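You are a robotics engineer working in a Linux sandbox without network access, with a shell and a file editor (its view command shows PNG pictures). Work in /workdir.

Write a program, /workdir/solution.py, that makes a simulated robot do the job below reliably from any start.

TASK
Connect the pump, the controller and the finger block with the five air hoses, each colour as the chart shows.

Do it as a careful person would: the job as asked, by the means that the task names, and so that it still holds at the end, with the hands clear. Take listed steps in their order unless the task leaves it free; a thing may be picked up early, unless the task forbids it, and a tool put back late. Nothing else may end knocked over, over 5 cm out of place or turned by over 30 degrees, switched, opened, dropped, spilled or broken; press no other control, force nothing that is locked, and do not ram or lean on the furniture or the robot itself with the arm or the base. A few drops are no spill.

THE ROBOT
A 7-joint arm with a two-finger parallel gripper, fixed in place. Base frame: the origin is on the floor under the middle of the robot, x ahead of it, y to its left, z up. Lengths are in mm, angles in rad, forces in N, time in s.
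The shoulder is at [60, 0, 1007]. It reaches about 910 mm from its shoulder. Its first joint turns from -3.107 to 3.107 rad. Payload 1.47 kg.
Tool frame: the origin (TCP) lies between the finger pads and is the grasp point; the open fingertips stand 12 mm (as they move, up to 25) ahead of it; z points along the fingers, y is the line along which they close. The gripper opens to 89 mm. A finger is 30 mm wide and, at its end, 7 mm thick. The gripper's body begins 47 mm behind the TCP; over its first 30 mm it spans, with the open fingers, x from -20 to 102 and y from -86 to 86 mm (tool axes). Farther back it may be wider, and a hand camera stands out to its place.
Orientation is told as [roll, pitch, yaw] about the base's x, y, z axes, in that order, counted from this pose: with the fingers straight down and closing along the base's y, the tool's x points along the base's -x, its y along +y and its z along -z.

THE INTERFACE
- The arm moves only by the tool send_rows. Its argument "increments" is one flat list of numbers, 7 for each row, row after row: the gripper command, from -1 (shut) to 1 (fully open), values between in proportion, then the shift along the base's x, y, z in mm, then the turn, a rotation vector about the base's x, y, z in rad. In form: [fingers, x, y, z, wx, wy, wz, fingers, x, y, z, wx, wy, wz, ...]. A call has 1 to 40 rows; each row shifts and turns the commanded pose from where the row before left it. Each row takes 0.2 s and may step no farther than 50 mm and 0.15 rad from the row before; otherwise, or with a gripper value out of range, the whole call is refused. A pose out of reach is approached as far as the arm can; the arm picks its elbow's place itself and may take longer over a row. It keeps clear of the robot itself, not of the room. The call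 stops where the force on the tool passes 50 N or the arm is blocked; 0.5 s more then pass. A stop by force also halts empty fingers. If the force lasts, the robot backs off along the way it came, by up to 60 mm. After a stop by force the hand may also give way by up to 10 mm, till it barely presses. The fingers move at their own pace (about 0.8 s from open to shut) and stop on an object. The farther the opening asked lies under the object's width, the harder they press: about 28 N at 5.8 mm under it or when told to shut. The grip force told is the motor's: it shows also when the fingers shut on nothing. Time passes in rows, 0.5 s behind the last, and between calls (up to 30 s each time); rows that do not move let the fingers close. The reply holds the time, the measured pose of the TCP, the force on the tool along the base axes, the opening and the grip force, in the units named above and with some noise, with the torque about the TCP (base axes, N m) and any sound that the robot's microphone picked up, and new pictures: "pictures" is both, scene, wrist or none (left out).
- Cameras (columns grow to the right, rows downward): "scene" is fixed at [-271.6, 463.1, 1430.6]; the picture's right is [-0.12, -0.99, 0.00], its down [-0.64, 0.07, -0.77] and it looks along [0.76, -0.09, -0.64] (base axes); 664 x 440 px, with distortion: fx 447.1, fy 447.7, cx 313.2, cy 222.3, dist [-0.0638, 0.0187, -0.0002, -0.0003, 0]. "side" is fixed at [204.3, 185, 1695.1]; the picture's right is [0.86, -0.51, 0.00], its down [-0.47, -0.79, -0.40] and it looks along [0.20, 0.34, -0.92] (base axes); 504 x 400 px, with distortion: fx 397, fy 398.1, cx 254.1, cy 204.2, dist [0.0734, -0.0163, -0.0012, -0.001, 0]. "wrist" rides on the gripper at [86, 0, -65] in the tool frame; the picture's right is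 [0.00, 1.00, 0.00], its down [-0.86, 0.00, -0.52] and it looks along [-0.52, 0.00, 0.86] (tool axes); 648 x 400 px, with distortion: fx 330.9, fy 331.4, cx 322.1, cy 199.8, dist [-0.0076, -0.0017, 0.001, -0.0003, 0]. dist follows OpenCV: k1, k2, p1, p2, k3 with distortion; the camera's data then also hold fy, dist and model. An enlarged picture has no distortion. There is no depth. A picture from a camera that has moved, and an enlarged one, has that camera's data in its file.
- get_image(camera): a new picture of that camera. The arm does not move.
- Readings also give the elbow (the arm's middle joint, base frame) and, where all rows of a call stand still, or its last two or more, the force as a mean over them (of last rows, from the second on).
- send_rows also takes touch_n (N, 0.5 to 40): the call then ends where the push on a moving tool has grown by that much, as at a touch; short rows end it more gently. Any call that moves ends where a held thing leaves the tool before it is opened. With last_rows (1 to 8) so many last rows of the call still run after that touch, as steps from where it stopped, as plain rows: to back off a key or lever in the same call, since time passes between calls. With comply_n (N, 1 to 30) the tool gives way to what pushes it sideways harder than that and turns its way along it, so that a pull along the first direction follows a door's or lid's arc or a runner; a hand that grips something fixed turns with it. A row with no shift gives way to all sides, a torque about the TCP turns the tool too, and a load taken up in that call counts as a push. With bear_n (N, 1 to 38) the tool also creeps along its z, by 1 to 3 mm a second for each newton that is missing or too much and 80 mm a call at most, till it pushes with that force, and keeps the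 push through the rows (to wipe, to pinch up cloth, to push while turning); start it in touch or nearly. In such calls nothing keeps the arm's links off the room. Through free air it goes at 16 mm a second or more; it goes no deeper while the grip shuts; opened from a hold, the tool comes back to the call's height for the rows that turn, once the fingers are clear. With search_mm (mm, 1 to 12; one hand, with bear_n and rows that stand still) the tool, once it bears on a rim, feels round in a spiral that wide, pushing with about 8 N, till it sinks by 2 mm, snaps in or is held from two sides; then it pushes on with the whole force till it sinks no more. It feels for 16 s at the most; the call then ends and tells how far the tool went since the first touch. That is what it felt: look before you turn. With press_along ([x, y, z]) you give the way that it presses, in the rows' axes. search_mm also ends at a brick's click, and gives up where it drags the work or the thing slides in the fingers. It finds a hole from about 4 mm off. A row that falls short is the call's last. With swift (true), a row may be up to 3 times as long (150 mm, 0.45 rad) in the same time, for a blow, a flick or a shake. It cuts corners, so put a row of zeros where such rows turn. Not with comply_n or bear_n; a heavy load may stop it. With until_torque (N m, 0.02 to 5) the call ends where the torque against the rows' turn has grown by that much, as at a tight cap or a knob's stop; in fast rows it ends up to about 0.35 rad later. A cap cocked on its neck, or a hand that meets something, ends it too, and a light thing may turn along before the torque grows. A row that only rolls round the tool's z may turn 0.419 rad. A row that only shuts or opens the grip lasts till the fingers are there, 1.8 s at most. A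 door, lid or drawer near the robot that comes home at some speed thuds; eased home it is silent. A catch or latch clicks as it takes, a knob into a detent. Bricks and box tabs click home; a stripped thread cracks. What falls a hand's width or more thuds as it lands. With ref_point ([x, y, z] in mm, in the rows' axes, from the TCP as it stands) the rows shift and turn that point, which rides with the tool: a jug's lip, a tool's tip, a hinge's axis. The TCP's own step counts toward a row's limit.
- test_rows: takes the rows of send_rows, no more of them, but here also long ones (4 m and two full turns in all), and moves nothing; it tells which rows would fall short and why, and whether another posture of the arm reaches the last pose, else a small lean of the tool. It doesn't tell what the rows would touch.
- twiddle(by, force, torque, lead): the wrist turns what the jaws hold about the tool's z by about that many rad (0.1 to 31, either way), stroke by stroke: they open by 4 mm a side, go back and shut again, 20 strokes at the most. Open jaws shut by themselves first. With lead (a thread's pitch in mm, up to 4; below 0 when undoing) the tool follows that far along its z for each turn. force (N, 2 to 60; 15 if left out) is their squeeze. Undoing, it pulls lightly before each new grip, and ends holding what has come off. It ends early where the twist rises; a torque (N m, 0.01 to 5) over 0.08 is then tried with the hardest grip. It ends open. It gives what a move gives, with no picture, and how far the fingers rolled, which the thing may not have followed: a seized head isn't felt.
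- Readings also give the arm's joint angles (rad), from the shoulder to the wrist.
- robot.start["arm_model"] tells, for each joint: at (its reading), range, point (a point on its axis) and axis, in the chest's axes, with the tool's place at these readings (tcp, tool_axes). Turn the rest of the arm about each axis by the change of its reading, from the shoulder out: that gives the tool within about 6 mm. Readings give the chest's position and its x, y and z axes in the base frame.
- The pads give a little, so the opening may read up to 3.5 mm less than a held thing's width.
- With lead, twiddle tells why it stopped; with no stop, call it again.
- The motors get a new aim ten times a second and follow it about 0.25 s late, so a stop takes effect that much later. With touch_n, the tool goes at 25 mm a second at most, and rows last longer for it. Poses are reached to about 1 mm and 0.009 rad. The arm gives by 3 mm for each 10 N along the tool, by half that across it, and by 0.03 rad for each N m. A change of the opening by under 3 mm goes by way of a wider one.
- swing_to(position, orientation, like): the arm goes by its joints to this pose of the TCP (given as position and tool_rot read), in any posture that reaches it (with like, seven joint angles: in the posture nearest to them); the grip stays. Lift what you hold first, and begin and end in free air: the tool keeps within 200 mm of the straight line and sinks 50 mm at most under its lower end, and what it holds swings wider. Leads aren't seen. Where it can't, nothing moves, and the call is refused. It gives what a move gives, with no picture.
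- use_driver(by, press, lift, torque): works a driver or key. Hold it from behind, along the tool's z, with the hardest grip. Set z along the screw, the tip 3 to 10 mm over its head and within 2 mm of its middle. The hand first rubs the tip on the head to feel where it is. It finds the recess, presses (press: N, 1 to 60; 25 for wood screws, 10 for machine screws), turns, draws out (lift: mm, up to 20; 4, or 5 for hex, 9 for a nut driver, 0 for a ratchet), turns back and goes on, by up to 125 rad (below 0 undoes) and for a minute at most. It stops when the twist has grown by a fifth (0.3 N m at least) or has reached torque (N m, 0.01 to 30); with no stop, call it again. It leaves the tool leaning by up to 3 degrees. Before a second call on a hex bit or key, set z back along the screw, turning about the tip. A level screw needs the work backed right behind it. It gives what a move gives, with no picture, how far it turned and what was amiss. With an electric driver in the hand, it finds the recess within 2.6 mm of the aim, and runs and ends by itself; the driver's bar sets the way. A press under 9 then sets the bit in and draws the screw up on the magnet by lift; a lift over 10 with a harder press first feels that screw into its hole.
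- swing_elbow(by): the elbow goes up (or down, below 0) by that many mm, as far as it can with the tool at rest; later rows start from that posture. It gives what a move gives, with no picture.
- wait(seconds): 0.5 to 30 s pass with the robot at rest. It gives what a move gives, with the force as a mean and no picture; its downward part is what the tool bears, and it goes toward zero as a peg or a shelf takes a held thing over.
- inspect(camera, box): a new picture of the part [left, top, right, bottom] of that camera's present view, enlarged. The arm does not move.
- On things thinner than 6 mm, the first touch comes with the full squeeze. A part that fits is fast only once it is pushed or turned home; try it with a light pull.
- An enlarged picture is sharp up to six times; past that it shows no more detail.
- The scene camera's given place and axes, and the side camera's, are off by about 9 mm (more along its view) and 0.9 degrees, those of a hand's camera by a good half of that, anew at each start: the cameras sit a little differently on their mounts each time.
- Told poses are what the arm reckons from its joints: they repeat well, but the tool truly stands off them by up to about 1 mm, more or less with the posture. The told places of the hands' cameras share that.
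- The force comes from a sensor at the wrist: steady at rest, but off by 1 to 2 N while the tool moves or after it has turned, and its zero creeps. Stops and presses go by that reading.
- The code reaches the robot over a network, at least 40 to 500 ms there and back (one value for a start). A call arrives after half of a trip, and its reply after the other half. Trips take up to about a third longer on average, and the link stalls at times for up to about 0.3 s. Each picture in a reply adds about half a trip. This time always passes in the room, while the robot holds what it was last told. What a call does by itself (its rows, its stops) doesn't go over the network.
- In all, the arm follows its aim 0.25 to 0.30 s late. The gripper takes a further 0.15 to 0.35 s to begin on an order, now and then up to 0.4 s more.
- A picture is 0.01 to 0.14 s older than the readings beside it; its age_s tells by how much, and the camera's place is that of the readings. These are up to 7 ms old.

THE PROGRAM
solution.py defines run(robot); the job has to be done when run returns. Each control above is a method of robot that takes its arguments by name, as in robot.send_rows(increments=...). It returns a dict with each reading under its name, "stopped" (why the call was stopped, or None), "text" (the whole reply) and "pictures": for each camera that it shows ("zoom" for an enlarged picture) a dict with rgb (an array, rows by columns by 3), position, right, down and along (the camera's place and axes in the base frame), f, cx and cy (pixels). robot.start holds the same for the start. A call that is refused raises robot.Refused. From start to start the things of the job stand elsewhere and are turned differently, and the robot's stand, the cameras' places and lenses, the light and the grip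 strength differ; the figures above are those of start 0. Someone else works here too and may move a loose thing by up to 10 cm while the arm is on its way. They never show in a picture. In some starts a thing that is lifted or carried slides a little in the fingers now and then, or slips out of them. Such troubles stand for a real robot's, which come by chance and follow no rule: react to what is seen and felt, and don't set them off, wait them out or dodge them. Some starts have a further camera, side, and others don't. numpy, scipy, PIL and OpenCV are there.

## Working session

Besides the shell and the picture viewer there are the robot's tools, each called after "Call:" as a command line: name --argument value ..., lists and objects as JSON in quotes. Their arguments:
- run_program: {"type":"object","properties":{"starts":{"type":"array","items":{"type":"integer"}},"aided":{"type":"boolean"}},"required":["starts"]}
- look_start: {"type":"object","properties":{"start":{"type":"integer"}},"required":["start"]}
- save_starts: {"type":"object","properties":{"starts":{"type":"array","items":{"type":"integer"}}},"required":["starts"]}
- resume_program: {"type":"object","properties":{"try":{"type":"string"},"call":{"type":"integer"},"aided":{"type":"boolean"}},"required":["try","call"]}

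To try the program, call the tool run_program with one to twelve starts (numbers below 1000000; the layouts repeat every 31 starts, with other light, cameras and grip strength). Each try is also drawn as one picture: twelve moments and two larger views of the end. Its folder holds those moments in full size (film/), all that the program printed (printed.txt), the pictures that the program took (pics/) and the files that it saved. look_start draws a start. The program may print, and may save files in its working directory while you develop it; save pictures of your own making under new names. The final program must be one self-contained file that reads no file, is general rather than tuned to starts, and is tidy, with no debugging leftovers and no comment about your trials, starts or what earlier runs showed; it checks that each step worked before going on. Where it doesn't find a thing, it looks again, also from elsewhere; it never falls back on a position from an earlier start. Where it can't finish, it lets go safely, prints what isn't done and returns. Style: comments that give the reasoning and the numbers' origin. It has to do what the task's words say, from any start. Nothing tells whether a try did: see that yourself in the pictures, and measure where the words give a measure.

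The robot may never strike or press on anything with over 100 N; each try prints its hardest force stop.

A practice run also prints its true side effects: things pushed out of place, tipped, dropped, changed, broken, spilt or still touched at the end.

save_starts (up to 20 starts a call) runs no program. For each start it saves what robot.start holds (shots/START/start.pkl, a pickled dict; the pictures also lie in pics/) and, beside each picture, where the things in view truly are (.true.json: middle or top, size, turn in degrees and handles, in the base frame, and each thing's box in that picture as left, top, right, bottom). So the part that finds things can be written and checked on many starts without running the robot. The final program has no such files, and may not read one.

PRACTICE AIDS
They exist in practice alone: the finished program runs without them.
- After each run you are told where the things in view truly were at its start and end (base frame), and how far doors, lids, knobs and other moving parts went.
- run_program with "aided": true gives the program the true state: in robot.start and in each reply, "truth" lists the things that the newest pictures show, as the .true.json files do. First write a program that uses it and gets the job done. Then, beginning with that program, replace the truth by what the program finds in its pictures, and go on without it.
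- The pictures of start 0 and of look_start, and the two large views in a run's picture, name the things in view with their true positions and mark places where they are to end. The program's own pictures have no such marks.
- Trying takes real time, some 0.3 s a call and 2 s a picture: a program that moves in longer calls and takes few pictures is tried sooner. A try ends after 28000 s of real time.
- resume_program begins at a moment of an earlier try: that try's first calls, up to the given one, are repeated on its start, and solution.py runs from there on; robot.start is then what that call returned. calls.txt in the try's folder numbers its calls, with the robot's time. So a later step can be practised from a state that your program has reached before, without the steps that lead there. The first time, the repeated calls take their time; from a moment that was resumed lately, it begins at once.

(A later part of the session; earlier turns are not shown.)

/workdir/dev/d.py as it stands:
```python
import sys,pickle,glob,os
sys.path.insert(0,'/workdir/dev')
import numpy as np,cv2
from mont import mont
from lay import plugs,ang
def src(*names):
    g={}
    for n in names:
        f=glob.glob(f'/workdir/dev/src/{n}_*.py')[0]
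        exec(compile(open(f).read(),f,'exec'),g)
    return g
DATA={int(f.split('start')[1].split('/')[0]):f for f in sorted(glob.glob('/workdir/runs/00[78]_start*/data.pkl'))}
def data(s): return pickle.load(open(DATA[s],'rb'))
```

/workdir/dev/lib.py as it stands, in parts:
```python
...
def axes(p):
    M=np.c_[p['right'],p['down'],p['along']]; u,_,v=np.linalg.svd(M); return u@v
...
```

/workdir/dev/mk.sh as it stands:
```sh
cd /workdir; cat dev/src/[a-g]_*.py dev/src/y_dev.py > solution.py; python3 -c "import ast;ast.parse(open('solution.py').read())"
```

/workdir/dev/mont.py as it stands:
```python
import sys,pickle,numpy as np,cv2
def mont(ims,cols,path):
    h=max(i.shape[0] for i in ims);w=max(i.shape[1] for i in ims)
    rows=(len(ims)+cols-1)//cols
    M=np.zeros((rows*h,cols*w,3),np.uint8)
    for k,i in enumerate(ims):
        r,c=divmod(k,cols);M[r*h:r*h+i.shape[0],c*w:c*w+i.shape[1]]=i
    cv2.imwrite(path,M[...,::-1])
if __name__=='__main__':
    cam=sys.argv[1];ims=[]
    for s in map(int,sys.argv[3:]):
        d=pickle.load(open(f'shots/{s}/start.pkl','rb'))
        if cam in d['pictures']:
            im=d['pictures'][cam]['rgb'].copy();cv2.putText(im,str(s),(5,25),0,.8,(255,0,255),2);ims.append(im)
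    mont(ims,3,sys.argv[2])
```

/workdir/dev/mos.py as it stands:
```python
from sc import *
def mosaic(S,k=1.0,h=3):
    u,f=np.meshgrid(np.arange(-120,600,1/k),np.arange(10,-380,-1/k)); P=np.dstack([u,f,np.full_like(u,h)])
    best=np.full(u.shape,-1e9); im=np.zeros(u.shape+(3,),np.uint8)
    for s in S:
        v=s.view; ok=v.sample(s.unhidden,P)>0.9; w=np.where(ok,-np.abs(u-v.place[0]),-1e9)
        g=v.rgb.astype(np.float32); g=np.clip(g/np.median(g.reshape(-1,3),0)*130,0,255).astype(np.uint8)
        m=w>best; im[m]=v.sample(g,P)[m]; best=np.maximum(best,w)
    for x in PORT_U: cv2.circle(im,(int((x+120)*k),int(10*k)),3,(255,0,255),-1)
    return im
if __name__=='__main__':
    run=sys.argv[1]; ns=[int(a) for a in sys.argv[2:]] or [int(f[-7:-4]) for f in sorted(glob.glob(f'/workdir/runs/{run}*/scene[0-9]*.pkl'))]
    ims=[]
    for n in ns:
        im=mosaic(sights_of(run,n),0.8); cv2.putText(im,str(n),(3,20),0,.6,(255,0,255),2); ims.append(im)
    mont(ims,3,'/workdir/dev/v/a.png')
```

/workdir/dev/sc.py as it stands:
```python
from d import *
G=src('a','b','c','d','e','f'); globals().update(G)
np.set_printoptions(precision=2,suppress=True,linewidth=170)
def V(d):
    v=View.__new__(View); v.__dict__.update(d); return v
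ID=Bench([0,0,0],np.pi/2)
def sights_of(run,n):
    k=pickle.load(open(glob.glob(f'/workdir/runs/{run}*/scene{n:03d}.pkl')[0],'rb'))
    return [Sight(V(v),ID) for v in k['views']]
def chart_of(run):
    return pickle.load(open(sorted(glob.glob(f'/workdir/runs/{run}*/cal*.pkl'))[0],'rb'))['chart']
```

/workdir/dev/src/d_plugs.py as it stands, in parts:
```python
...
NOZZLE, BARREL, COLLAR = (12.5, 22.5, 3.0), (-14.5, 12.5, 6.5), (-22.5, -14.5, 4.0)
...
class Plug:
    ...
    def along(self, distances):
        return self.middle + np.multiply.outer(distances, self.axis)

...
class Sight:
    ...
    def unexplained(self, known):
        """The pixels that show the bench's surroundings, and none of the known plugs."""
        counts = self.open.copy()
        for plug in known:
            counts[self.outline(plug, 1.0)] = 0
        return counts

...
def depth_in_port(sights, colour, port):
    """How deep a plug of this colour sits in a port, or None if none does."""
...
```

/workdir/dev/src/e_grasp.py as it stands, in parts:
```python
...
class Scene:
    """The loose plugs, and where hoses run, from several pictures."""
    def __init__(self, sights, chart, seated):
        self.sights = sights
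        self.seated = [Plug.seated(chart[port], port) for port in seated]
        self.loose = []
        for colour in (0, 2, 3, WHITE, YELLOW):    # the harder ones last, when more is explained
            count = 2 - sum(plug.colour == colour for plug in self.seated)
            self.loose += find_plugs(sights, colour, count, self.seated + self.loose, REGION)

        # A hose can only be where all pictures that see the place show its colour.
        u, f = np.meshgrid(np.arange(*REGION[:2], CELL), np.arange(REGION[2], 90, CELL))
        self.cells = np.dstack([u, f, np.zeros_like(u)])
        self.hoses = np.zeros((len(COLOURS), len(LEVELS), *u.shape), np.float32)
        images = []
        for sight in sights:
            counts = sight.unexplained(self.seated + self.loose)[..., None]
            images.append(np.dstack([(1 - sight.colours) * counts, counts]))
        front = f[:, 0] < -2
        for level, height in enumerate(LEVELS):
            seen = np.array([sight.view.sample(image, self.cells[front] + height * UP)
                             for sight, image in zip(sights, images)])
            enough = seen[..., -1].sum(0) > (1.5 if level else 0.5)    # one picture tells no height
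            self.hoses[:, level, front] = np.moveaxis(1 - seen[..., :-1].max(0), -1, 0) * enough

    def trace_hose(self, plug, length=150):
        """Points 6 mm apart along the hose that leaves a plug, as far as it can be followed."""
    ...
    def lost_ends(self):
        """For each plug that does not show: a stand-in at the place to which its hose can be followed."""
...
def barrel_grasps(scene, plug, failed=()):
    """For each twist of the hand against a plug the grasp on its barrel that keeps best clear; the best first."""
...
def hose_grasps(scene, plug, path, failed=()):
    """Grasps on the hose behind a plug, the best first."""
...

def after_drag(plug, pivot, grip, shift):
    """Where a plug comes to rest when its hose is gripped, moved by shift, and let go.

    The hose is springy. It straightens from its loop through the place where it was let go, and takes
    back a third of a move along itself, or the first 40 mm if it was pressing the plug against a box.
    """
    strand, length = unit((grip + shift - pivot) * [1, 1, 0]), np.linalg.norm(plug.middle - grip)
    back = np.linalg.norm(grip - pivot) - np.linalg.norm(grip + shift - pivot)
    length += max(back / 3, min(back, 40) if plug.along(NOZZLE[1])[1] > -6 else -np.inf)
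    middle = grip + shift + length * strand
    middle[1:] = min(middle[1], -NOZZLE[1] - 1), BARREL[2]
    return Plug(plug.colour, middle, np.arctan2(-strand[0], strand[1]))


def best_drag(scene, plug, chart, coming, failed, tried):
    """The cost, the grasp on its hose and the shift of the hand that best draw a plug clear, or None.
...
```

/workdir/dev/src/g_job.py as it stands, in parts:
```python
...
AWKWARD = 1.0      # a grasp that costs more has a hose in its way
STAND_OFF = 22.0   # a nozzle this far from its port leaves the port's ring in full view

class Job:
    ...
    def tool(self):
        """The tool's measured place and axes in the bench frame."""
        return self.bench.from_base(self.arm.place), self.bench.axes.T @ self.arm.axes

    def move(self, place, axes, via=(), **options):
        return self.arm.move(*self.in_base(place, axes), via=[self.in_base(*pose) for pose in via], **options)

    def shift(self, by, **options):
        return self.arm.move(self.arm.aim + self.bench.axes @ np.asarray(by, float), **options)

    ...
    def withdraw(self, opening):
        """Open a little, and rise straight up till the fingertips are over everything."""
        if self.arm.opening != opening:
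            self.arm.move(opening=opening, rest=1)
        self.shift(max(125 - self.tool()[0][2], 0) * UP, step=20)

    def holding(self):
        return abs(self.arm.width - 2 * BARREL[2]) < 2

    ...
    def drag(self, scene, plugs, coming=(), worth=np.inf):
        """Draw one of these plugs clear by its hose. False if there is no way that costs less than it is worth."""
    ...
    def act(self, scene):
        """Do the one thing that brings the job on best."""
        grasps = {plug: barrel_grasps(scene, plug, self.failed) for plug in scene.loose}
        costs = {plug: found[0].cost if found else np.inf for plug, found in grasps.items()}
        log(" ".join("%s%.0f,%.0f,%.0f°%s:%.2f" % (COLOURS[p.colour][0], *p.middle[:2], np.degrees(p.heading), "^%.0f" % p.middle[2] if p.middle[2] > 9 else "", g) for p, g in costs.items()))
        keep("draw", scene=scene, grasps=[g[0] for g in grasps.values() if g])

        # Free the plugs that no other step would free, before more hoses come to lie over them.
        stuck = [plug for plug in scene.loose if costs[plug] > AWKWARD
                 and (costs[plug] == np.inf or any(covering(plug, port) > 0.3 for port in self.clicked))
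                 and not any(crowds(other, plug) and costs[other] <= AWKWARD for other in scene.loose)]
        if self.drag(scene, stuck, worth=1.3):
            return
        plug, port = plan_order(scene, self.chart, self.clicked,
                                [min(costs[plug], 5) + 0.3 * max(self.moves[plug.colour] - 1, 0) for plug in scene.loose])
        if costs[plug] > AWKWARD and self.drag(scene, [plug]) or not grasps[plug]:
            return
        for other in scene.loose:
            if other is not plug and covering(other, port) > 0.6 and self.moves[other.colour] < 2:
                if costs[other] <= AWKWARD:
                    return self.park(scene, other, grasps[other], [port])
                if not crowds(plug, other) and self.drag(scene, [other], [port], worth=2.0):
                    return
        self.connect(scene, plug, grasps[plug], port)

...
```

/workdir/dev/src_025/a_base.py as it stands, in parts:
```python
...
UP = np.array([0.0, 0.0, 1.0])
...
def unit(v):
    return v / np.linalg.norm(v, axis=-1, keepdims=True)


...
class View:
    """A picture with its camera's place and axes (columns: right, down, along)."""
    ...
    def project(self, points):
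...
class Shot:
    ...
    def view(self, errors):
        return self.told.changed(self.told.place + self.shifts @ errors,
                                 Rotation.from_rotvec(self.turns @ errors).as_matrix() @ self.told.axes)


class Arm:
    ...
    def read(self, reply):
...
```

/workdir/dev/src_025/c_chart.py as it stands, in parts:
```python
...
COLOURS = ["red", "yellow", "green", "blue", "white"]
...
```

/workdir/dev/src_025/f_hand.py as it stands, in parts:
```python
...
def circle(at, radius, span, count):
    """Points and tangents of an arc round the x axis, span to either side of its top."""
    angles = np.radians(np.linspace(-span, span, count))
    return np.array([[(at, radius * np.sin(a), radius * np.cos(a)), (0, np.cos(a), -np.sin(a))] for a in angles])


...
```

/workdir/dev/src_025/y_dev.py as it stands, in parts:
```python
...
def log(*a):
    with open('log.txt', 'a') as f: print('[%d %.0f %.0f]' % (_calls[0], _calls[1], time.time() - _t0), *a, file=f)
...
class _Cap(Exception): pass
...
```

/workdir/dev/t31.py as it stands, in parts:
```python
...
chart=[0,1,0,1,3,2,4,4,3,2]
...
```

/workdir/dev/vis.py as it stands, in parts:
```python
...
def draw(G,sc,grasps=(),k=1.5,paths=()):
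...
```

```bash
cd /workdir; sed -n 138,148p runs/026_start114/replies.txt | cut -c1-330; cd dev; python3 mos.py 026_start114 12 28 50 68 87 107 137 154 161
```

```text
138 send_rows 12 {'pictures': 'wrist'} [765.2, [508.5, 7.9, 840.1], [-0.003, -0.058, -0.435], [-0.1, -0.2, 0.0], 12.2, [0.113, 0.094, -0.086, 2.344, -0.033, 0.654, -2.653], None, None]
139 send_rows 12 {'pictures': 'none', 'touch_n': 8} [768.9, [508.1, 7.8, 781.7], [-0.003, -0.058, -0.435], [-0.2, 0.4, 2.1], 12.2, [0.169, 0.237, -0.14, 2.374, 0.007, 0.483, -2.679], None, None]
140 send_rows 9 {'pictures': 'none', 'touch_n': 3} [771.7, [508.1, 8.7, 771.3], [-0.003, -0.058, -0.435], [-0.5, 0.3, 0.0], 12.2, [0.166, 0.265, -0.133, 2.375, 0.014, 0.456, -2.683], None, None]
141 send_rows 3 {'pictures': 'none'} [773.7, [508.1, 8.6, 771.4], [-0.003, -0.058, -0.435], [-0.1, 0.0, -0.2], 4.3, [0.166, 0.265, -0.134, 2.375, 0.014, 0.456, -2.683], None, None]
142 send_rows 3 {'pictures': 'none'} [775.3, [508.1, 8.2, 787.1], [-0.003, -0.058, -0.435], [0.1, 0.0, -0.8], 4.3, [0.166, 0.222, -0.136, 2.374, 0.002, 0.499, -2.674], None, None]
143 send_rows 23 {'pictures': 'none', 'touch_n': 5} [780.1, [460.3, -24.0, 787.8], [-0.003, -0.056, -0.436], [2.1, 1.5, -1.2], 4.3, [0.117, 0.096, -0.166, 2.546, -0.021, 0.45, -2.735], None, "stopped in row 19: the force on the tool changed by as much as was asked; the commanded pose now lies on the row's line, as far along as t
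144 send_rows 7 {'pictures': 'none', 'touch_n': 3} [782.5, [460.2, -23.4, 770.2], [-0.003, -0.058, -0.435], [1.1, 2.4, 1.7], 4.3, [0.112, 0.15, -0.159, 2.55, -0.005, 0.391, -2.745], None, None]
145 send_rows 2 {'pictures': 'none'} [784.3, [461.0, -23.2, 770.0], [-0.005, -0.058, -0.435], [1.8, 2.4, 1.5], 13.0, [0.113, 0.154, -0.159, 2.546, -0.007, 0.391, -2.742], None, None]
146 send_rows 5 {'pictures': 'none'} [786.3, [461.7, -23.0, 861.6], [-0.002, -0.061, -0.433], [9.0, 2.7, -8.5], 13.3, [0.113, -0.099, -0.161, 2.498, -0.065, 0.688, -2.707], None, None]
147 send_rows 8 {'pictures': 'wrist'} [788.0, [448.6, -98.8, 883.6], [0.019, -0.002, -0.426], [-1.1, -5.0, 2.3], 67.7, [0.037, -0.117, -0.288, 2.424, -0.021, 0.826, -2.953], None, 'stopped in row 4: the force on the tool passed its limit at 55 N (the readings are from after the stop); the commanded pose is now the measured one']
148 send_rows 4 {'pictures': 'wrist'} [790.1, [394.0, -167.9, 947.3], [0.005, 0.204, -0.279], [0.4, 0.4, -0.1], 88.9, [0.733, -0.316, -1.091, 2.21, -0.291, 1.306, -3.061], None, None]
```

View /workdir/dev/v/a.png

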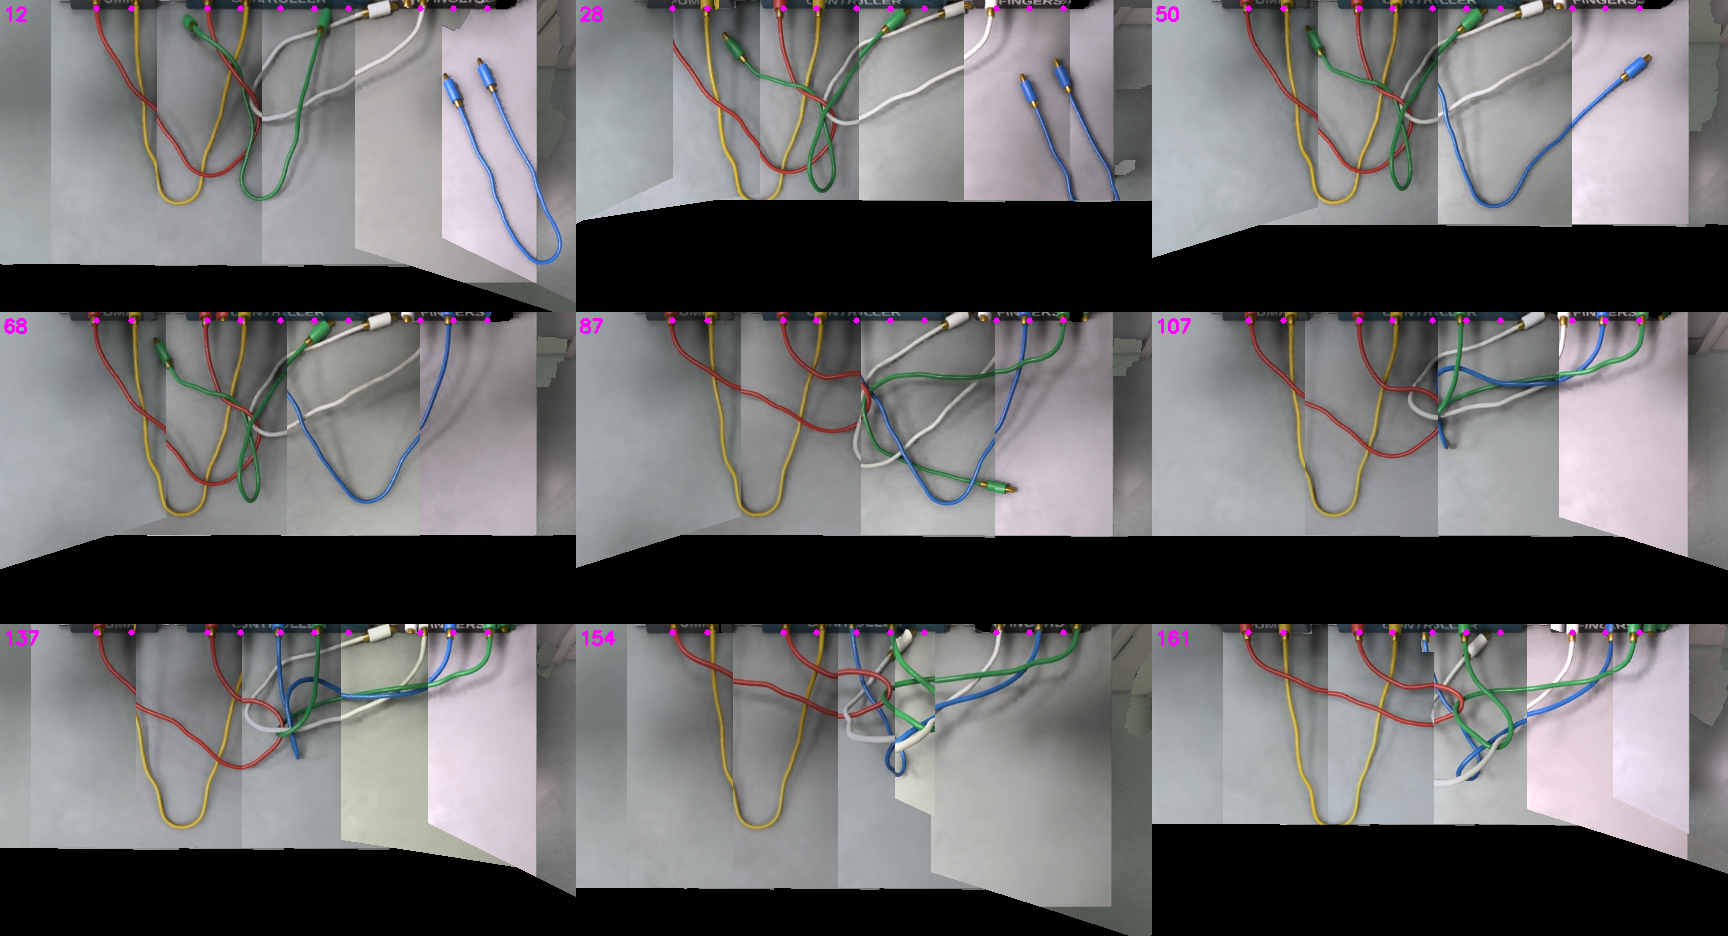

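```bash
cd /workdir/dev; cat t17.py; cat vis.py; ls ../runs/026_start114 | head -8; cat > t47.py <<'E'
from sc import *
import vis
run=sys.argv[1]; chart=[0,1,0,1,3,2,4,4,3,2]; ims=[]
for n in map(int,sys.argv[2:]):
    S=sights_of(run,n)
    ports={p:depth_in_port(S,chart[p],p) for p in range(10)}; ports={p:x for p,x in ports.items() if x is not None}
    sc=Scene(S,chart,ports); p=sc.loose[-1]
    path=sc.trace_hose(p,220); print(n,len(path),path[::2].round().astype(int).tolist())
    print([(g.target.round().astype(int).tolist(),round(g.cost,2)) for g in hose_grasps(sc,p,path)])
    for s in sorted(S,key=lambda s:abs(s.view.place[0]-p.middle[0]+30))[:3]:
        im=np.ascontiguousarray(s.view.rgb).copy()
        for q in s.view.project(path): cv2.circle(im,tuple(int(x) for x in q),1,(255,0,255),-1)
        ims.append(im[::-1,::-1].copy())
mont(ims,3,'/workdir/dev/v/a.png')
E
python3 t47.py 026_start114 107 154 161
```

```text
from sc import *
import vis,time
ch=chart_of('010'); ims=[]
for r,n in [(a.split(':')[0],int(a.split(':')[1])) for a in sys.argv[1:]]:
    S=sights_of(r,n); t0=time.time()
    dp={p:depth_in_port(S,ch[p],p) for p in range(10)}; seated=[p for p in dp if dp[p] is not None]
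    sc=Scene(S,ch,seated); t1=time.time()
    gs=[(barrel_grasps(sc,p)+[None])[0] for p in sc.loose]
    ends=sc.lost_ends()+[p for p,g in zip(sc.loose,gs) if not g or g.cost>1]; t2=time.time()
    dr=[best_drag(sc,e,ch,(),[],0) for e in ends]; t3=time.time()
    p,port=plan_order(sc,ch,seated,[min(g.cost,5) if g else 5 for g in gs])
    print(n,COLOURS[p.colour],p.middle,PORT_NAMES[port],[d and (round(d[0],2),d[1].target,d[2]) for d in dr],np.diff([t0,t1,t2,t3,time.time()]))
    paths=[d[1].target+np.linspace(0,1,30)[:,None]*d[2] for d in dr if d]
    for e,d in zip(ends,dr):
        if d: paths.append(after_drag(e,e.middle+270*unit(sc.trace_hose(e,220)[-1]-e.middle),d[1].target,d[2]).along(np.arange(-22,23,2.)))
    ims.append(vis.draw(G,sc,[d[1] for d in dr if d],1.15,paths))
mont(ims,2,'v/a.png')
import numpy as np,cv2
PAL=np.array([[255,40,40],[255,220,0],[0,220,0],[40,110,255],[255,255,255]])
def draw(G,sc,grasps=(),k=1.5,paths=()):
    R=G['REGION'];C=G['CELL']
    occ=(sc.hoses>0.6)
    im=np.zeros(occ.shape[2:]+(3,))+30
    for l,h in enumerate(G['LEVELS']):
        for c in range(5): im[occ[c,l]]=PAL[c]*(0.45+0.55*h/46)
    im=cv2.resize(im.astype(np.uint8),None,fx=C*k,fy=C*k,interpolation=cv2.INTER_NEAREST)
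    T=lambda p:(int((p[0]-R[0]+C/2)*k),int((p[1]-R[2]+C/2)*k))
    for p in sc.loose+sc.seated:
        cv2.line(im,T(p.along(-22)),T(p.along(22)),(180,120,0),int(5*k)); cv2.line(im,T(p.along(-9)),T(p.along(7)),PAL[p.colour].tolist(),int(12*k))
    for u in G['PORT_U']: cv2.circle(im,T((u,3)),4,(200,200,200),1)
    for g in grasps:
        if g is None: continue
        for q in g.place+G['hand_points'](g.opening)[0]@g.axes.T: cv2.circle(im,T(q),0,(255,0,255),-1)
    for P in paths:
        for q in P: cv2.circle(im,T(q),2,(0,255,255),-1)
    return im[:int(315*k)][::-1].copy()
cal000.pkl
calls.txt
film
film.png
log.txt
pics
printed.txt
replies.txt
107 28 [[337, -9, 5], [326, -14, 6], [315, -18, 2], [303, -23, 2], [293, -28, 2], [281, -32, 2], [270, -35, 2], [258, -38, 2], [247, -42, 6], [236, -47, 6], [227, -54, 6], [221, -65, 14], [215, -75, 19], [208, -85, 25]]
[([214, -75, 14], np.float64(0.91)), ([218, -70, 10], np.float64(1.06)), ([211, -80, 19], np.float64(1.16)), ([221, -65, 6], np.float64(1.41)), ([224, -60, 6], np.float64(2.04)), ([228, -55, 6], np.float64(3.51))]
154 4 [[272, -33, 8], [263, -41, 6]]
[]
161 2 [[270, -34, 8]]
[]
```

View /workdir/dev/v/a.png

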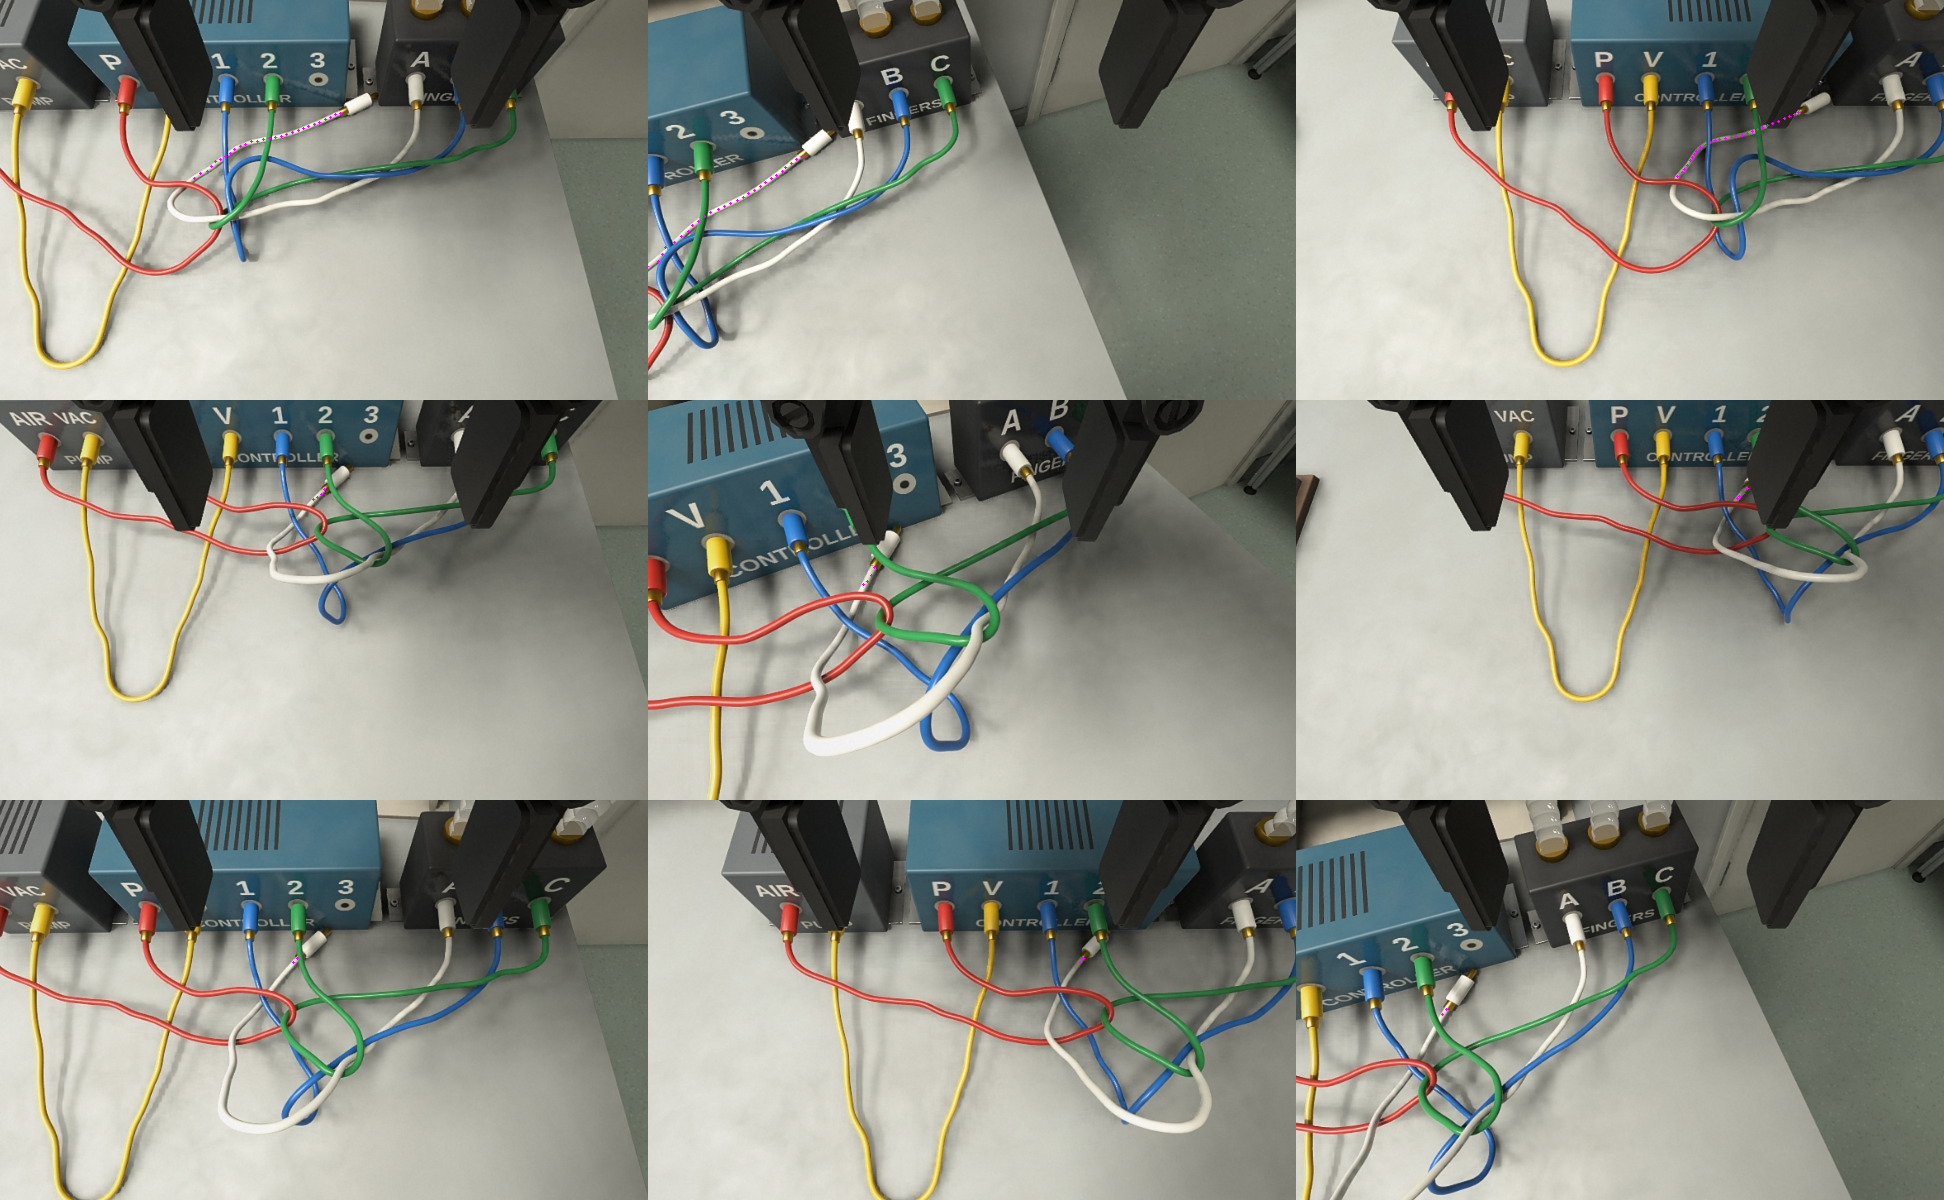

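```bash
cd /workdir; ls runs/026_start114/pics | grep png | sed -n 60,75p | tr '\n' ' '; grep -n "77[0-9]\.\|78[0-9]\." runs/026_start114/calls.txt; ls runs/026_start114/film; grep -h "STOP" runs/0[12]*/log.txt | cut -c1-150 | sort -k5 | awk '{$1=$2=$3="";print}' | sed 's/row [0-9]*/row/' | sort | uniq -c
```

```text
313_wrist.png 314_wrist.png 315_wrist.png 316_wrist.png 326_wrist.png 327_wrist.png 329_wrist.png 330_wrist.png 331_wrist.png 332_wrist.png 333_wrist.png 334_wrist.png 335_wrist.png 336_wrist.png 337_wrist.png 340_wrist.png 270:270 771.7 s send_rows
271:271 773.7 s send_rows
272:272 775.3 s send_rows
273:273 780.1 s send_rows
274:274 782.5 s send_rows
275:275 784.3 s send_rows
276:276 786.3 s send_rows
277:277 788.0 s send_rows
00_0s.png
01_35s.png
02_80s.png
03_131s.png
04_195s.png
05_279s.png
06_400s.png
07_556s.png
08_772s.png
09_912s.png
10_1073s.png
11_1212s.png
      1    STOP stopped in row: the force on the tool passed its limit at 50 N (the readings are from after the stop); the commanded pose is no
      1    STOP stopped in row: the force on the tool passed its limit at 55 N (the readings are from after the stop); the commanded pose is now
      1    STOP stopped in row: the force on the tool passed its limit at 58 N (the readings are from after the stop); the commanded pose is now th
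     15    STOP stopped in row: the held thing left the tool; the commanded pose is now the measured one
      1    STOP the force on the tool passed its limit at 63 N (the readings are from after the stop); the commanded pose is now the measured one
```

```bash
cd /workdir; ls runs/026_start114/pics | grep png | awk -F_ '$1>=262 && $1<=282' | tr '\n' ' '; python3 - <<'E'
import sys; sys.path.insert(0,'/workdir/dev')
import cv2,glob
from mont import mont
fs=[f for f in sorted(glob.glob('/workdir/runs/026_start114/pics/*.png')) if 268<=int(f.split('/')[-1].split('_')[0])<=278]+['/workdir/runs/026_start114/film/08_772s.png']
ims=[cv2.resize(cv2.imread(f)[...,::-1],(648,400)) for f in fs]; print(fs)
mont(ims,2,'/workdir/dev/v/a.png')
E
```

```text
264_wrist.png 270_zoom.png 279_wrist.png 280_wrist.png 281_wrist.png ['/workdir/runs/026_start114/pics/270_zoom.png', '/workdir/runs/026_start114/film/08_772s.png']
```

View /workdir/dev/v/a.png

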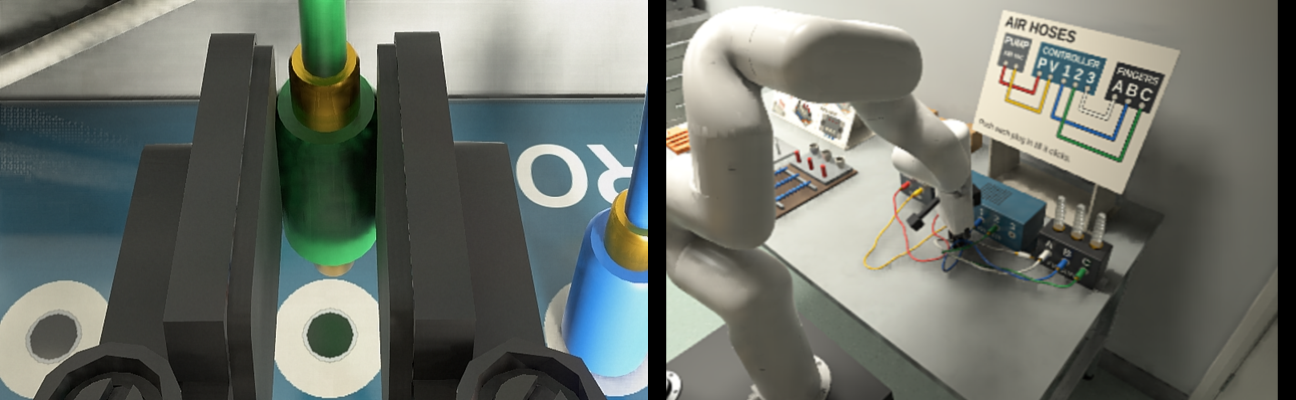

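```bash
cd /workdir/dev; cat > t48.py <<'E'
import glob,re,numpy as np
out=[]
for d in sorted(glob.glob('/workdir/runs/01[79]_*')+glob.glob('/workdir/runs/02[356]_*')):
    prev=None
    for l in open(d+'/replies.txt'):
        r=eval(l[l.index('} [')+2:])
        if r[1] is None: continue
        if prev and abs(r[1][2]-863)<5 and r[1][2]-prev[1][2]>30 and np.hypot(*(np.array(r[1])-prev[1])[:2])<5: out.append((round(np.linalg.norm(r[3]),1),d[-12:],l.split()[0],r[3]))
        prev=r
f=np.array([o[0] for o in out]); print(len(f),np.percentile(f,[50,90,95,99])); 
for o in sorted(out)[-10:]: print(o)
E
python3 t48.py
cat > hook.py <<'E'
def work(self):
    from PIL import Image
    a=self.arm; a.opening=0
    def pics(tag):
        log(tag,self.tool()[0].round(1),(self.bench.axes.T@a.force).round(1),a.reply['wrist_torque'],a.width)
        Image.fromarray(a.robot.get_image(camera='wrist')['pictures']['wrist']['rgb']).save('h_%s_w.png'%tag)
        v=View(a.robot.get_image(camera='scene')['pictures']['scene']); c=v.project(a.place+[0,0,10])
        Image.fromarray(a.robot.inspect(camera='scene',box=[int(c[0]-55),int(c[1]-40),int(c[0]+55),int(c[1]+40)])['pictures']['zoom']['rgb']).save('h_%s_s.png'%tag)
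    pics('a')
    a.move(opening=13,rest=1)
    for k in range(3):
        self.shift(32*UP,step=20,touch_n=4); pics('b%d'%k)
    for k,o in enumerate((30,60,0)):
        a.move(opening=o,rest=3); pics('c%d'%k)
    raise _Cap()
Job.work=work
E
cd ..; sh dev/mk.sh
```

```text
352 [0.4 0.7 0.7 0.9]
(np.float64(0.8), '025_start113', '96', [-0.1, -0.5, -0.6])
(np.float64(0.8), '025_start115', '111', [0.5, 0.2, -0.6])
(np.float64(0.9), '/019_start96', '306', [-0.1, -0.7, -0.6])
(np.float64(0.9), '019_start100', '81', [0.4, -0.3, 0.7])
(np.float64(0.9), '019_start104', '110', [-0.5, 0.3, -0.7])
(np.float64(0.9), '023_start107', '57', [0.0, 0.6, -0.7])
(np.float64(0.9), '025_start114', '522', [-0.4, -0.7, -0.4])
(np.float64(0.9), '025_start116', '330', [0.1, -0.2, -0.9])
(np.float64(1.0), '/019_start98', '126', [-0.2, -0.1, -1.0])
(np.float64(12.7), '026_start114', '146', [9.0, 2.7, -8.5])
```

Call:
resume_program --try "026_start114" --call 274

```text
start 114: the program ran to its end; ended at 820 s after 29 calls; force stops 0; side effects: none; picture: runs/027_start114/film.png
truly, at the start (base frame, mm): red air hose middle [326.0, -6.0, 745.0]; red hose plug middle [461.0, 55.0, 752.0], turned -75.0 degrees; red hose plug middle [457.0, -29.0, 747.0], turned -81.0 degrees; yellow air hose middle [394.0, 69.0, 743.0]; yellow hose plug middle [527.0, 100.0, 746.0], turned -84.0 degrees; yellow hose plug middle [532.0, 55.0, 746.0], turned -84.0 degrees; blue air hose middle [356.0, -299.0, 743.0]; blue hose plug middle [471.0, -223.0, 746.0], turned -66.0 degrees; blue hose plug middle [490.0, -265.0, 746.0], turned -66.0 degrees; green air hose middle [395.0, -18.0, 746.0]; green hose plug middle [533.0, 7.0, 746.0], turned -86.0 degrees; green hose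 plug middle [527.0, -62.0, 746.0], turned -101.0 degrees; white air hose middle [415.0, -93.0, 748.0]; white hose plug middle [550.0, -114.0, 746.0], turned -105.0 degrees; white hose plug middle [540.0, -146.0, 747.0], turned -106.0 degrees; vent riser middle [478.0, 450.0, 775.0], turned -90.0 degrees
truly, at the end (base frame, mm): red air hose middle [465.0, 87.0, 785.0]; red hose plug middle [563.0, 221.0, 785.0], turned -87.0 degrees; red hose plug middle [562.0, 83.0, 785.0], turned -88.0 degrees; yellow air hose middle [432.0, 114.0, 762.0]; yellow hose plug middle [563.0, 178.0, 785.0], turned -90.0 degrees; yellow hose plug middle [563.0, 41.0, 784.0], turned -91.0 degrees; blue air hose middle [464.0, -93.0, 778.0]; blue hose plug middle [562.0, -9.0, 785.0], turned -89.0 degrees; blue hose plug middle [563.0, -224.0, 785.0], turned -92.0 degrees; green air hose middle [479.0, -108.0, 786.0]; green hose plug middle [563.0, -266.0, 785.0], turned 82.0 degrees; green hose plug middle [562.0, -51.0, 786.0], turned -91.0 degrees; white air hose middle [479.0, -75.0, 776.0]; white hose plug middle [573.0, -137.0, 746.0], turned -135.0 degrees; white hose plug middle [563.0, -182.0, 785.0], turned -92.0 degrees; hose chart middle [813.0, -56.0, 956.0], turned -94.0 degrees
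dev cap
```

```bash
cd /workdir; cat runs/027_start114/log.txt; ls runs/027_start114; python3 - <<'E'
import sys; sys.path.insert(0,'/workdir/dev')
import cv2,glob
from mont import mont
ims=[]
for t in ('a','b0','b1','b2','c0','c1'):
    for k in 'ws':
        im=cv2.imread(f'/workdir/runs/027_start114/h_{t}_{k}.png')[...,::-1]
        im=cv2.resize(im[::-1,::-1] if k=='w' else im,(500,330)).copy(); cv2.putText(im,t,(3,20),0,.7,(255,0,255),2); ims.append(im)
mont(ims,4,'/workdir/dev/v/a.png')
E
```

```text
[1 0 959] a [ 245.4 -115.6   29.7] [-1.6  0.9  1.6] [-0.04, 0.01, -0.05] 4.3
[6 794 1015] b0 [ 245.5 -114.4   56.2] [-1.6  3.2 -1.4] [-0.02, 0.02, -0.03] 11.9
[10 799 1044] b1 [ 245.2 -115.9   87.9] [-1.3  2.7 -2.2] [0.0, -0.01, -0.03] 12.2
[14 803 1073] b2 [ 246.3 -114.1  103.8] [-0.6  1.1 -1.4] [-0.03, -0.05, -0.03] 12.2
[18 808 1103] c0 [ 245.6 -114.3  103.9] [-1.   3.2 -2.6] [0.02, -0.09, 0.03] 29.5
[22 813 1138] c1 [ 243.9 -111.2  103.6] [-2.5  7.3 -4.6] [0.13, -0.17, 0.16] 58.7
[26 818 1157] c2 [ 245.5 -114.7  104.2] [-0.6  1.3 -1. ] [0.0, -0.03, 0.0] 0.0
[29 818 1161] end
calls.txt
film
film.png
h_a_s.png
h_a_w.png
h_b0_s.png
h_b0_w.png
h_b1_s.png
h_b1_w.png
h_b2_s.png
h_b2_w.png
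h_c0_s.png
h_c0_w.png
h_c1_s.png
h_c1_w.png
h_c2_s.png
h_c2_w.png
log.txt
pics
printed.txt
replies.txt
solution.py
```

View /workdir/dev/v/a.png

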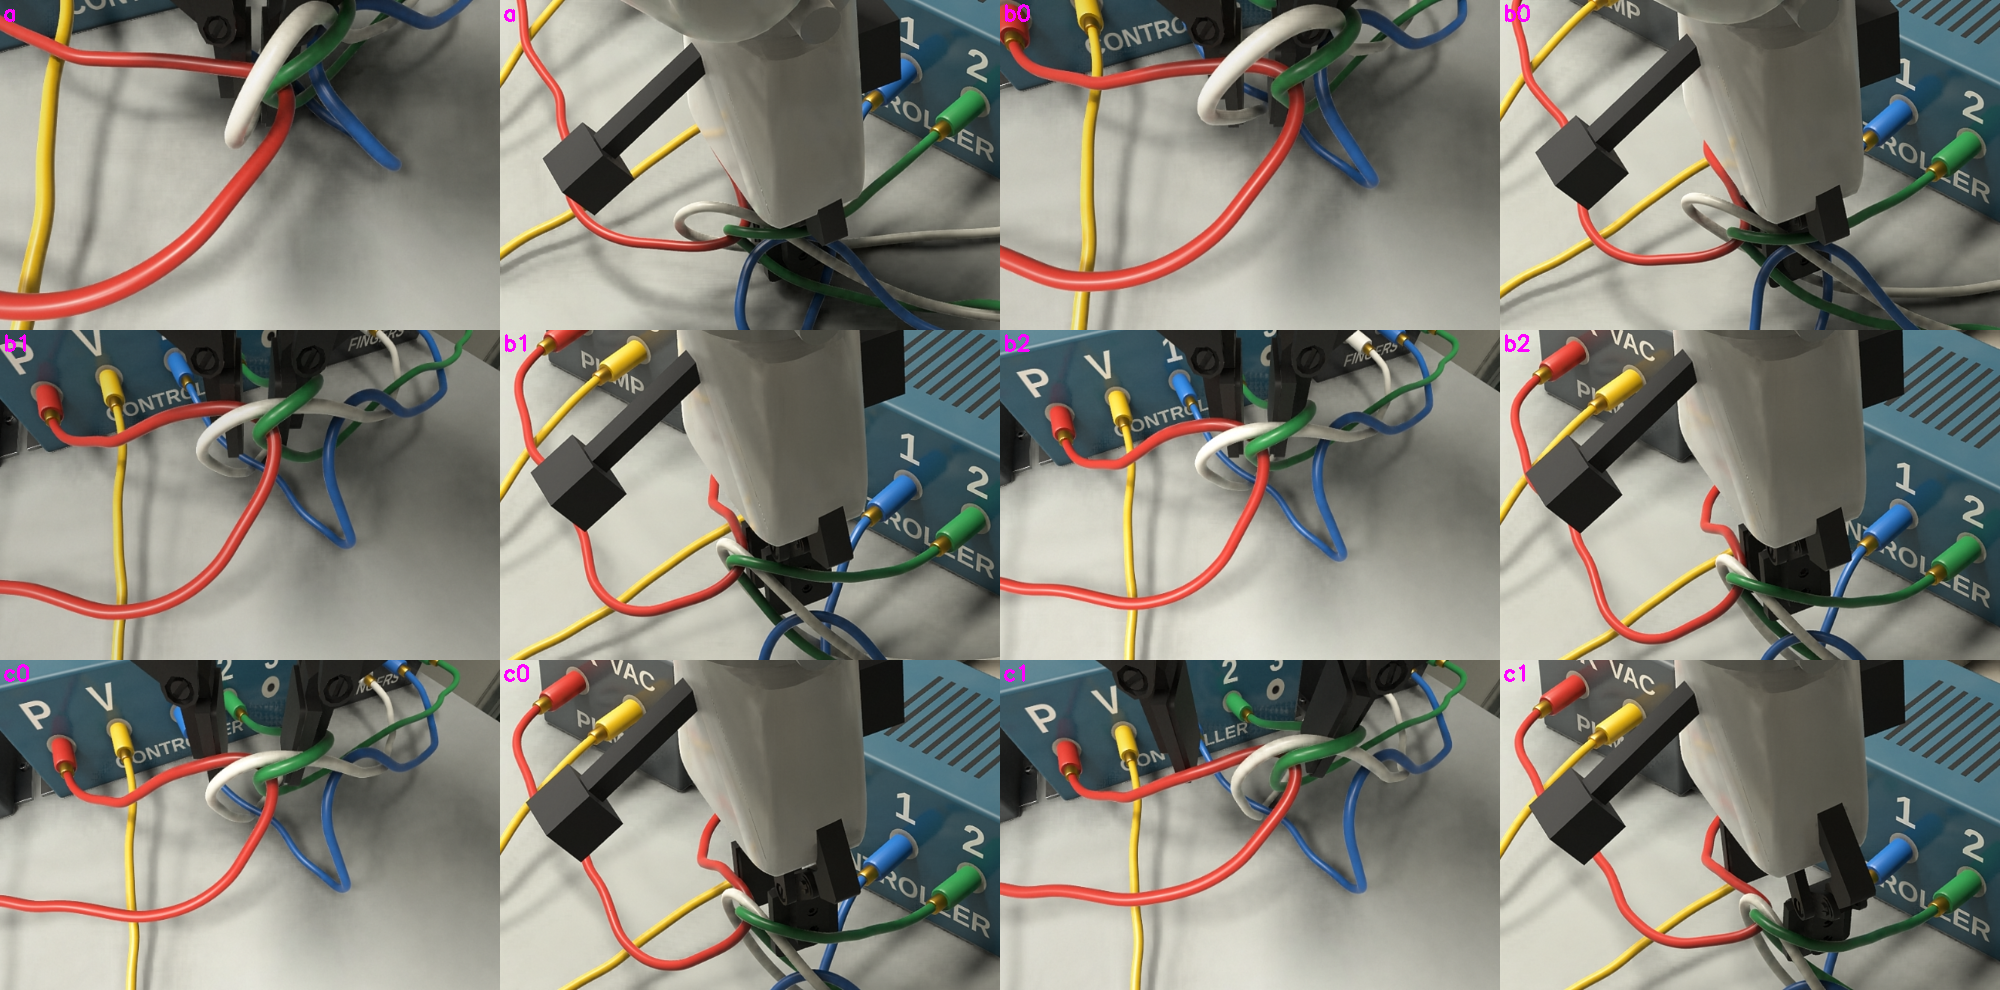

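```bash
cd /workdir/dev; rm -f hook.py; python3 - <<'E'
p='src/g_job.py'; s=open(p).read()
a=s.index('        """Open a little, and rise straight up'); b=s.index("    def holding(self):")
s=s[:a]+'''        """Open a little, and rise till the fingertips are over everything and no hose clings to them."""
        arm = self.arm
        if arm.opening != opening:
            arm.move(opening=opening, rest=1)
        feel = {"touch_n": 8} if np.linalg.norm(arm.force) > FREE_N else {}
        self.shift(max(125 - self.tool()[0][2], 0) * UP, step=20, **feel)
        for _ in range(6):
            place, pull = self.tool()[0], self.bench.axes.T @ arm.force
            if np.linalg.norm(pull) < FREE_N and (place[2] > 115 or not arm.reply["stopped"]):
                break
            log("caught", place.round(), pull.round(1))
            # A taut hose slips off once the hand has given way to it; but keep off the soft fingers.
            way = 20 * pull * [1, 1, 0] / max(np.hypot(*pull[:2]), FREE_N)
            way[1] = min(way[1], max(-20 - place[1], 0))
            self.shift(way, step=5, touch_n=4)
            if np.linalg.norm(arm.force) < 12:
                self.shift(max(125 - place[2], 12) * UP, step=5, touch_n=6)

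'''+s[b:]
s=s.replace("STAND_OFF = 22.0 ","FREE_N = 2.0       # a free hand feels 1 N at the most\nSTAND_OFF = 22.0 ")
s=s.replace("""        if self.drag(scene, stuck, worth=1.3):
            return
""","""        # One that its seated partner presses along the boxes only gets harder to reach.
        wedged = [plug for plug in stuck if along_boxes(plug) and any(other.colour == plug.colour for other in scene.seated)]
        if self.drag(scene, stuck, worth=1.3) or self.drag(scene, wedged, worth=3.0):
            return
""")
open(p,'w').write(s)

p='src/e_grasp.py'; s=open(p).read()
s=s.replace("""        # A hose can only be where all pictures that see the place show its colour.
""","""        # A hose can only be where all pictures show its colour, but for those in which something hides the place.
""")
s=s.replace("""            counts = sight.unexplained(self.seated + self.loose)[..., None]
            images.append(np.dstack([(1 - sight.colours) * counts, counts]))
""","""            counts = sight.unexplained(self.seated + self.loose)[..., None]
            hose = cv2.dilate(sight.colours.max(2), np.ones((2, 2)))[..., None]
            images.append(np.dstack([sight.colours, 1 - hose]) * counts)
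""")
s=s.replace("""            enough = seen[..., -1].sum(0) > (1.5 if level else 0.5)    # one picture tells no height
            self.hoses[:, level, front] = np.moveaxis(1 - seen[..., :-1].max(0), -1, 0) * enough
""","""            shown = np.sort(seen[..., :-1], axis=0)[-2 if level else -1]    # one picture tells no height
            self.hoses[:, level, front] = np.moveaxis(np.minimum(shown, 1 - seen[..., -1:].max(0)), -1, 0)
""")
s=s.replace('''def after_drag(''','''def along_boxes(plug):
    return abs(plug.heading) > 0.5 and plug.along(NOZZLE[1])[1] > -12


def after_drag(''')
s=s.replace("""    middle = grip + shift + length * strand
""","""    room = np.clip(-(grip + shift)[1] / (length + NOZZLE[1]), 0, 1)
    if along_boxes(plug) and strand[1] > room:    # it cannot swing past the boxes, and slides along them
        strand = np.array([np.sign(plug.axis[0]) * np.sqrt(1 - room ** 2), room, 0])
    middle = grip + shift + length * strand
""")
open(p,'w').write(s)
E
cat > t49.py <<'E'
from sc import *
import vis,time
ch=[0,1,0,1,3,2,4,4,3,2]; ims=[]
for r,n in [(a.split(':')[0],int(a.split(':')[1])) for a in sys.argv[1:]]:
    S=sights_of(r,n); t0=time.time()
    dp={p:depth_in_port(S,ch[p],p) for p in range(10)}; seated=[p for p in dp if dp[p] is not None]
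    sc=Scene(S,ch,seated)
    gs=[(barrel_grasps(sc,p)+[None])[0] for p in sc.loose]
    ends=sc.lost_ends()+[p for p,g in zip(sc.loose,gs) if not g or g.cost>1]
    dr=[best_drag(sc,e,ch,(),[],[]) for e in ends]
    print(r,n,' '.join('%s%.0f:%.2f'%(COLOURS[p.colour][0],p.middle[0],g.cost if g else 99) for p,g in zip(sc.loose,gs)),[d and (COLOURS[e.colour],round(float(d[0]),2),d[1].target.round().tolist(),d[2].round().tolist()) for e,d in zip(ends,dr)],'%.1fs'%(time.time()-t0))
    paths=[d[1].target+np.linspace(0,1,30)[:,None]*d[2] for d in dr if d]
    for e,d in zip(ends,dr):
        if d: paths.append(after_drag(e,e.middle+270*unit(sc.trace_hose(e,220)[-1]-e.middle),d[1].target,d[2]).along(np.arange(-22,23,2.)))
    im=vis.draw(G,sc,[d[1] for d in dr if d],1.1,paths)[:,200:850].copy(); cv2.putText(im,str(n),(3,20),0,.6,(255,0,255),2); ims.append(im)
mont(ims,3,'v/a.png')
E
python3 t49.py 025_start114:16 025_start114:94 025_start114:115 026_start114:12 026_start114:28 026_start114:68 026_start114:107 026_start114:154 026_start114:161
```

```text
025_start114 16 r251:0.97 r167:0.23 g284:0.10 g215:0.10 b487:0.10 b445:0.10 w336:0.13 w368:0.11 y122:0.11 y168:0.11 [] 6.0s
025_start114 94 g276:0.11 g227:0.30 b445:0.10 b487:0.10 w341:0.50 w353:0.21 [] 3.8s
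025_start114 115 g227:0.42 g282:0.70 b487:0.10 b445:0.10 w379:99.00 [('white', 2.93, [238.0, -66.0, 6.0], [-48.0, -88.0, 0.0])] 3.9s
026_start114 12 g285:0.63 g117:99.00 b487:0.10 b445:0.10 w355:99.00 [('green', 1.29, [151.0, -74.0, 39.0], [-36.0, -18.0, 0.0]), ('white', 2.89, [219.0, -65.0, 10.0], [85.0, -124.0, 0.0])] 6.2s
026_start114 28 g279:0.88 g77:0.10 b487:0.10 b445:0.10 w353:99.00 [('white', 3.58, [224.0, -57.0, 2.0], [35.0, -55.0, 0.0])] 4.5s
026_start114 68 g280:1.04 g83:0.10 w355:99.00 [('green', 2.47, [203.0, -114.0, 25.0], [53.0, -60.0, 0.0]), ('white', 4.83, [219.0, -66.0, 6.0], [17.0, -63.0, 0.0])] 3.5s
026_start114 107 w357:99.00 [('white', 4.86, [217.0, -69.0, 10.0], [73.0, -101.0, 0.0])] 3.2s
026_start114 154 w286:99.00 [None] 3.3s
026_start114 161 w285:99.00 [('white', 3.09, [255.0, -53.0, 6.0], [50.0, -141.0, 0.0])] 2.0s
```

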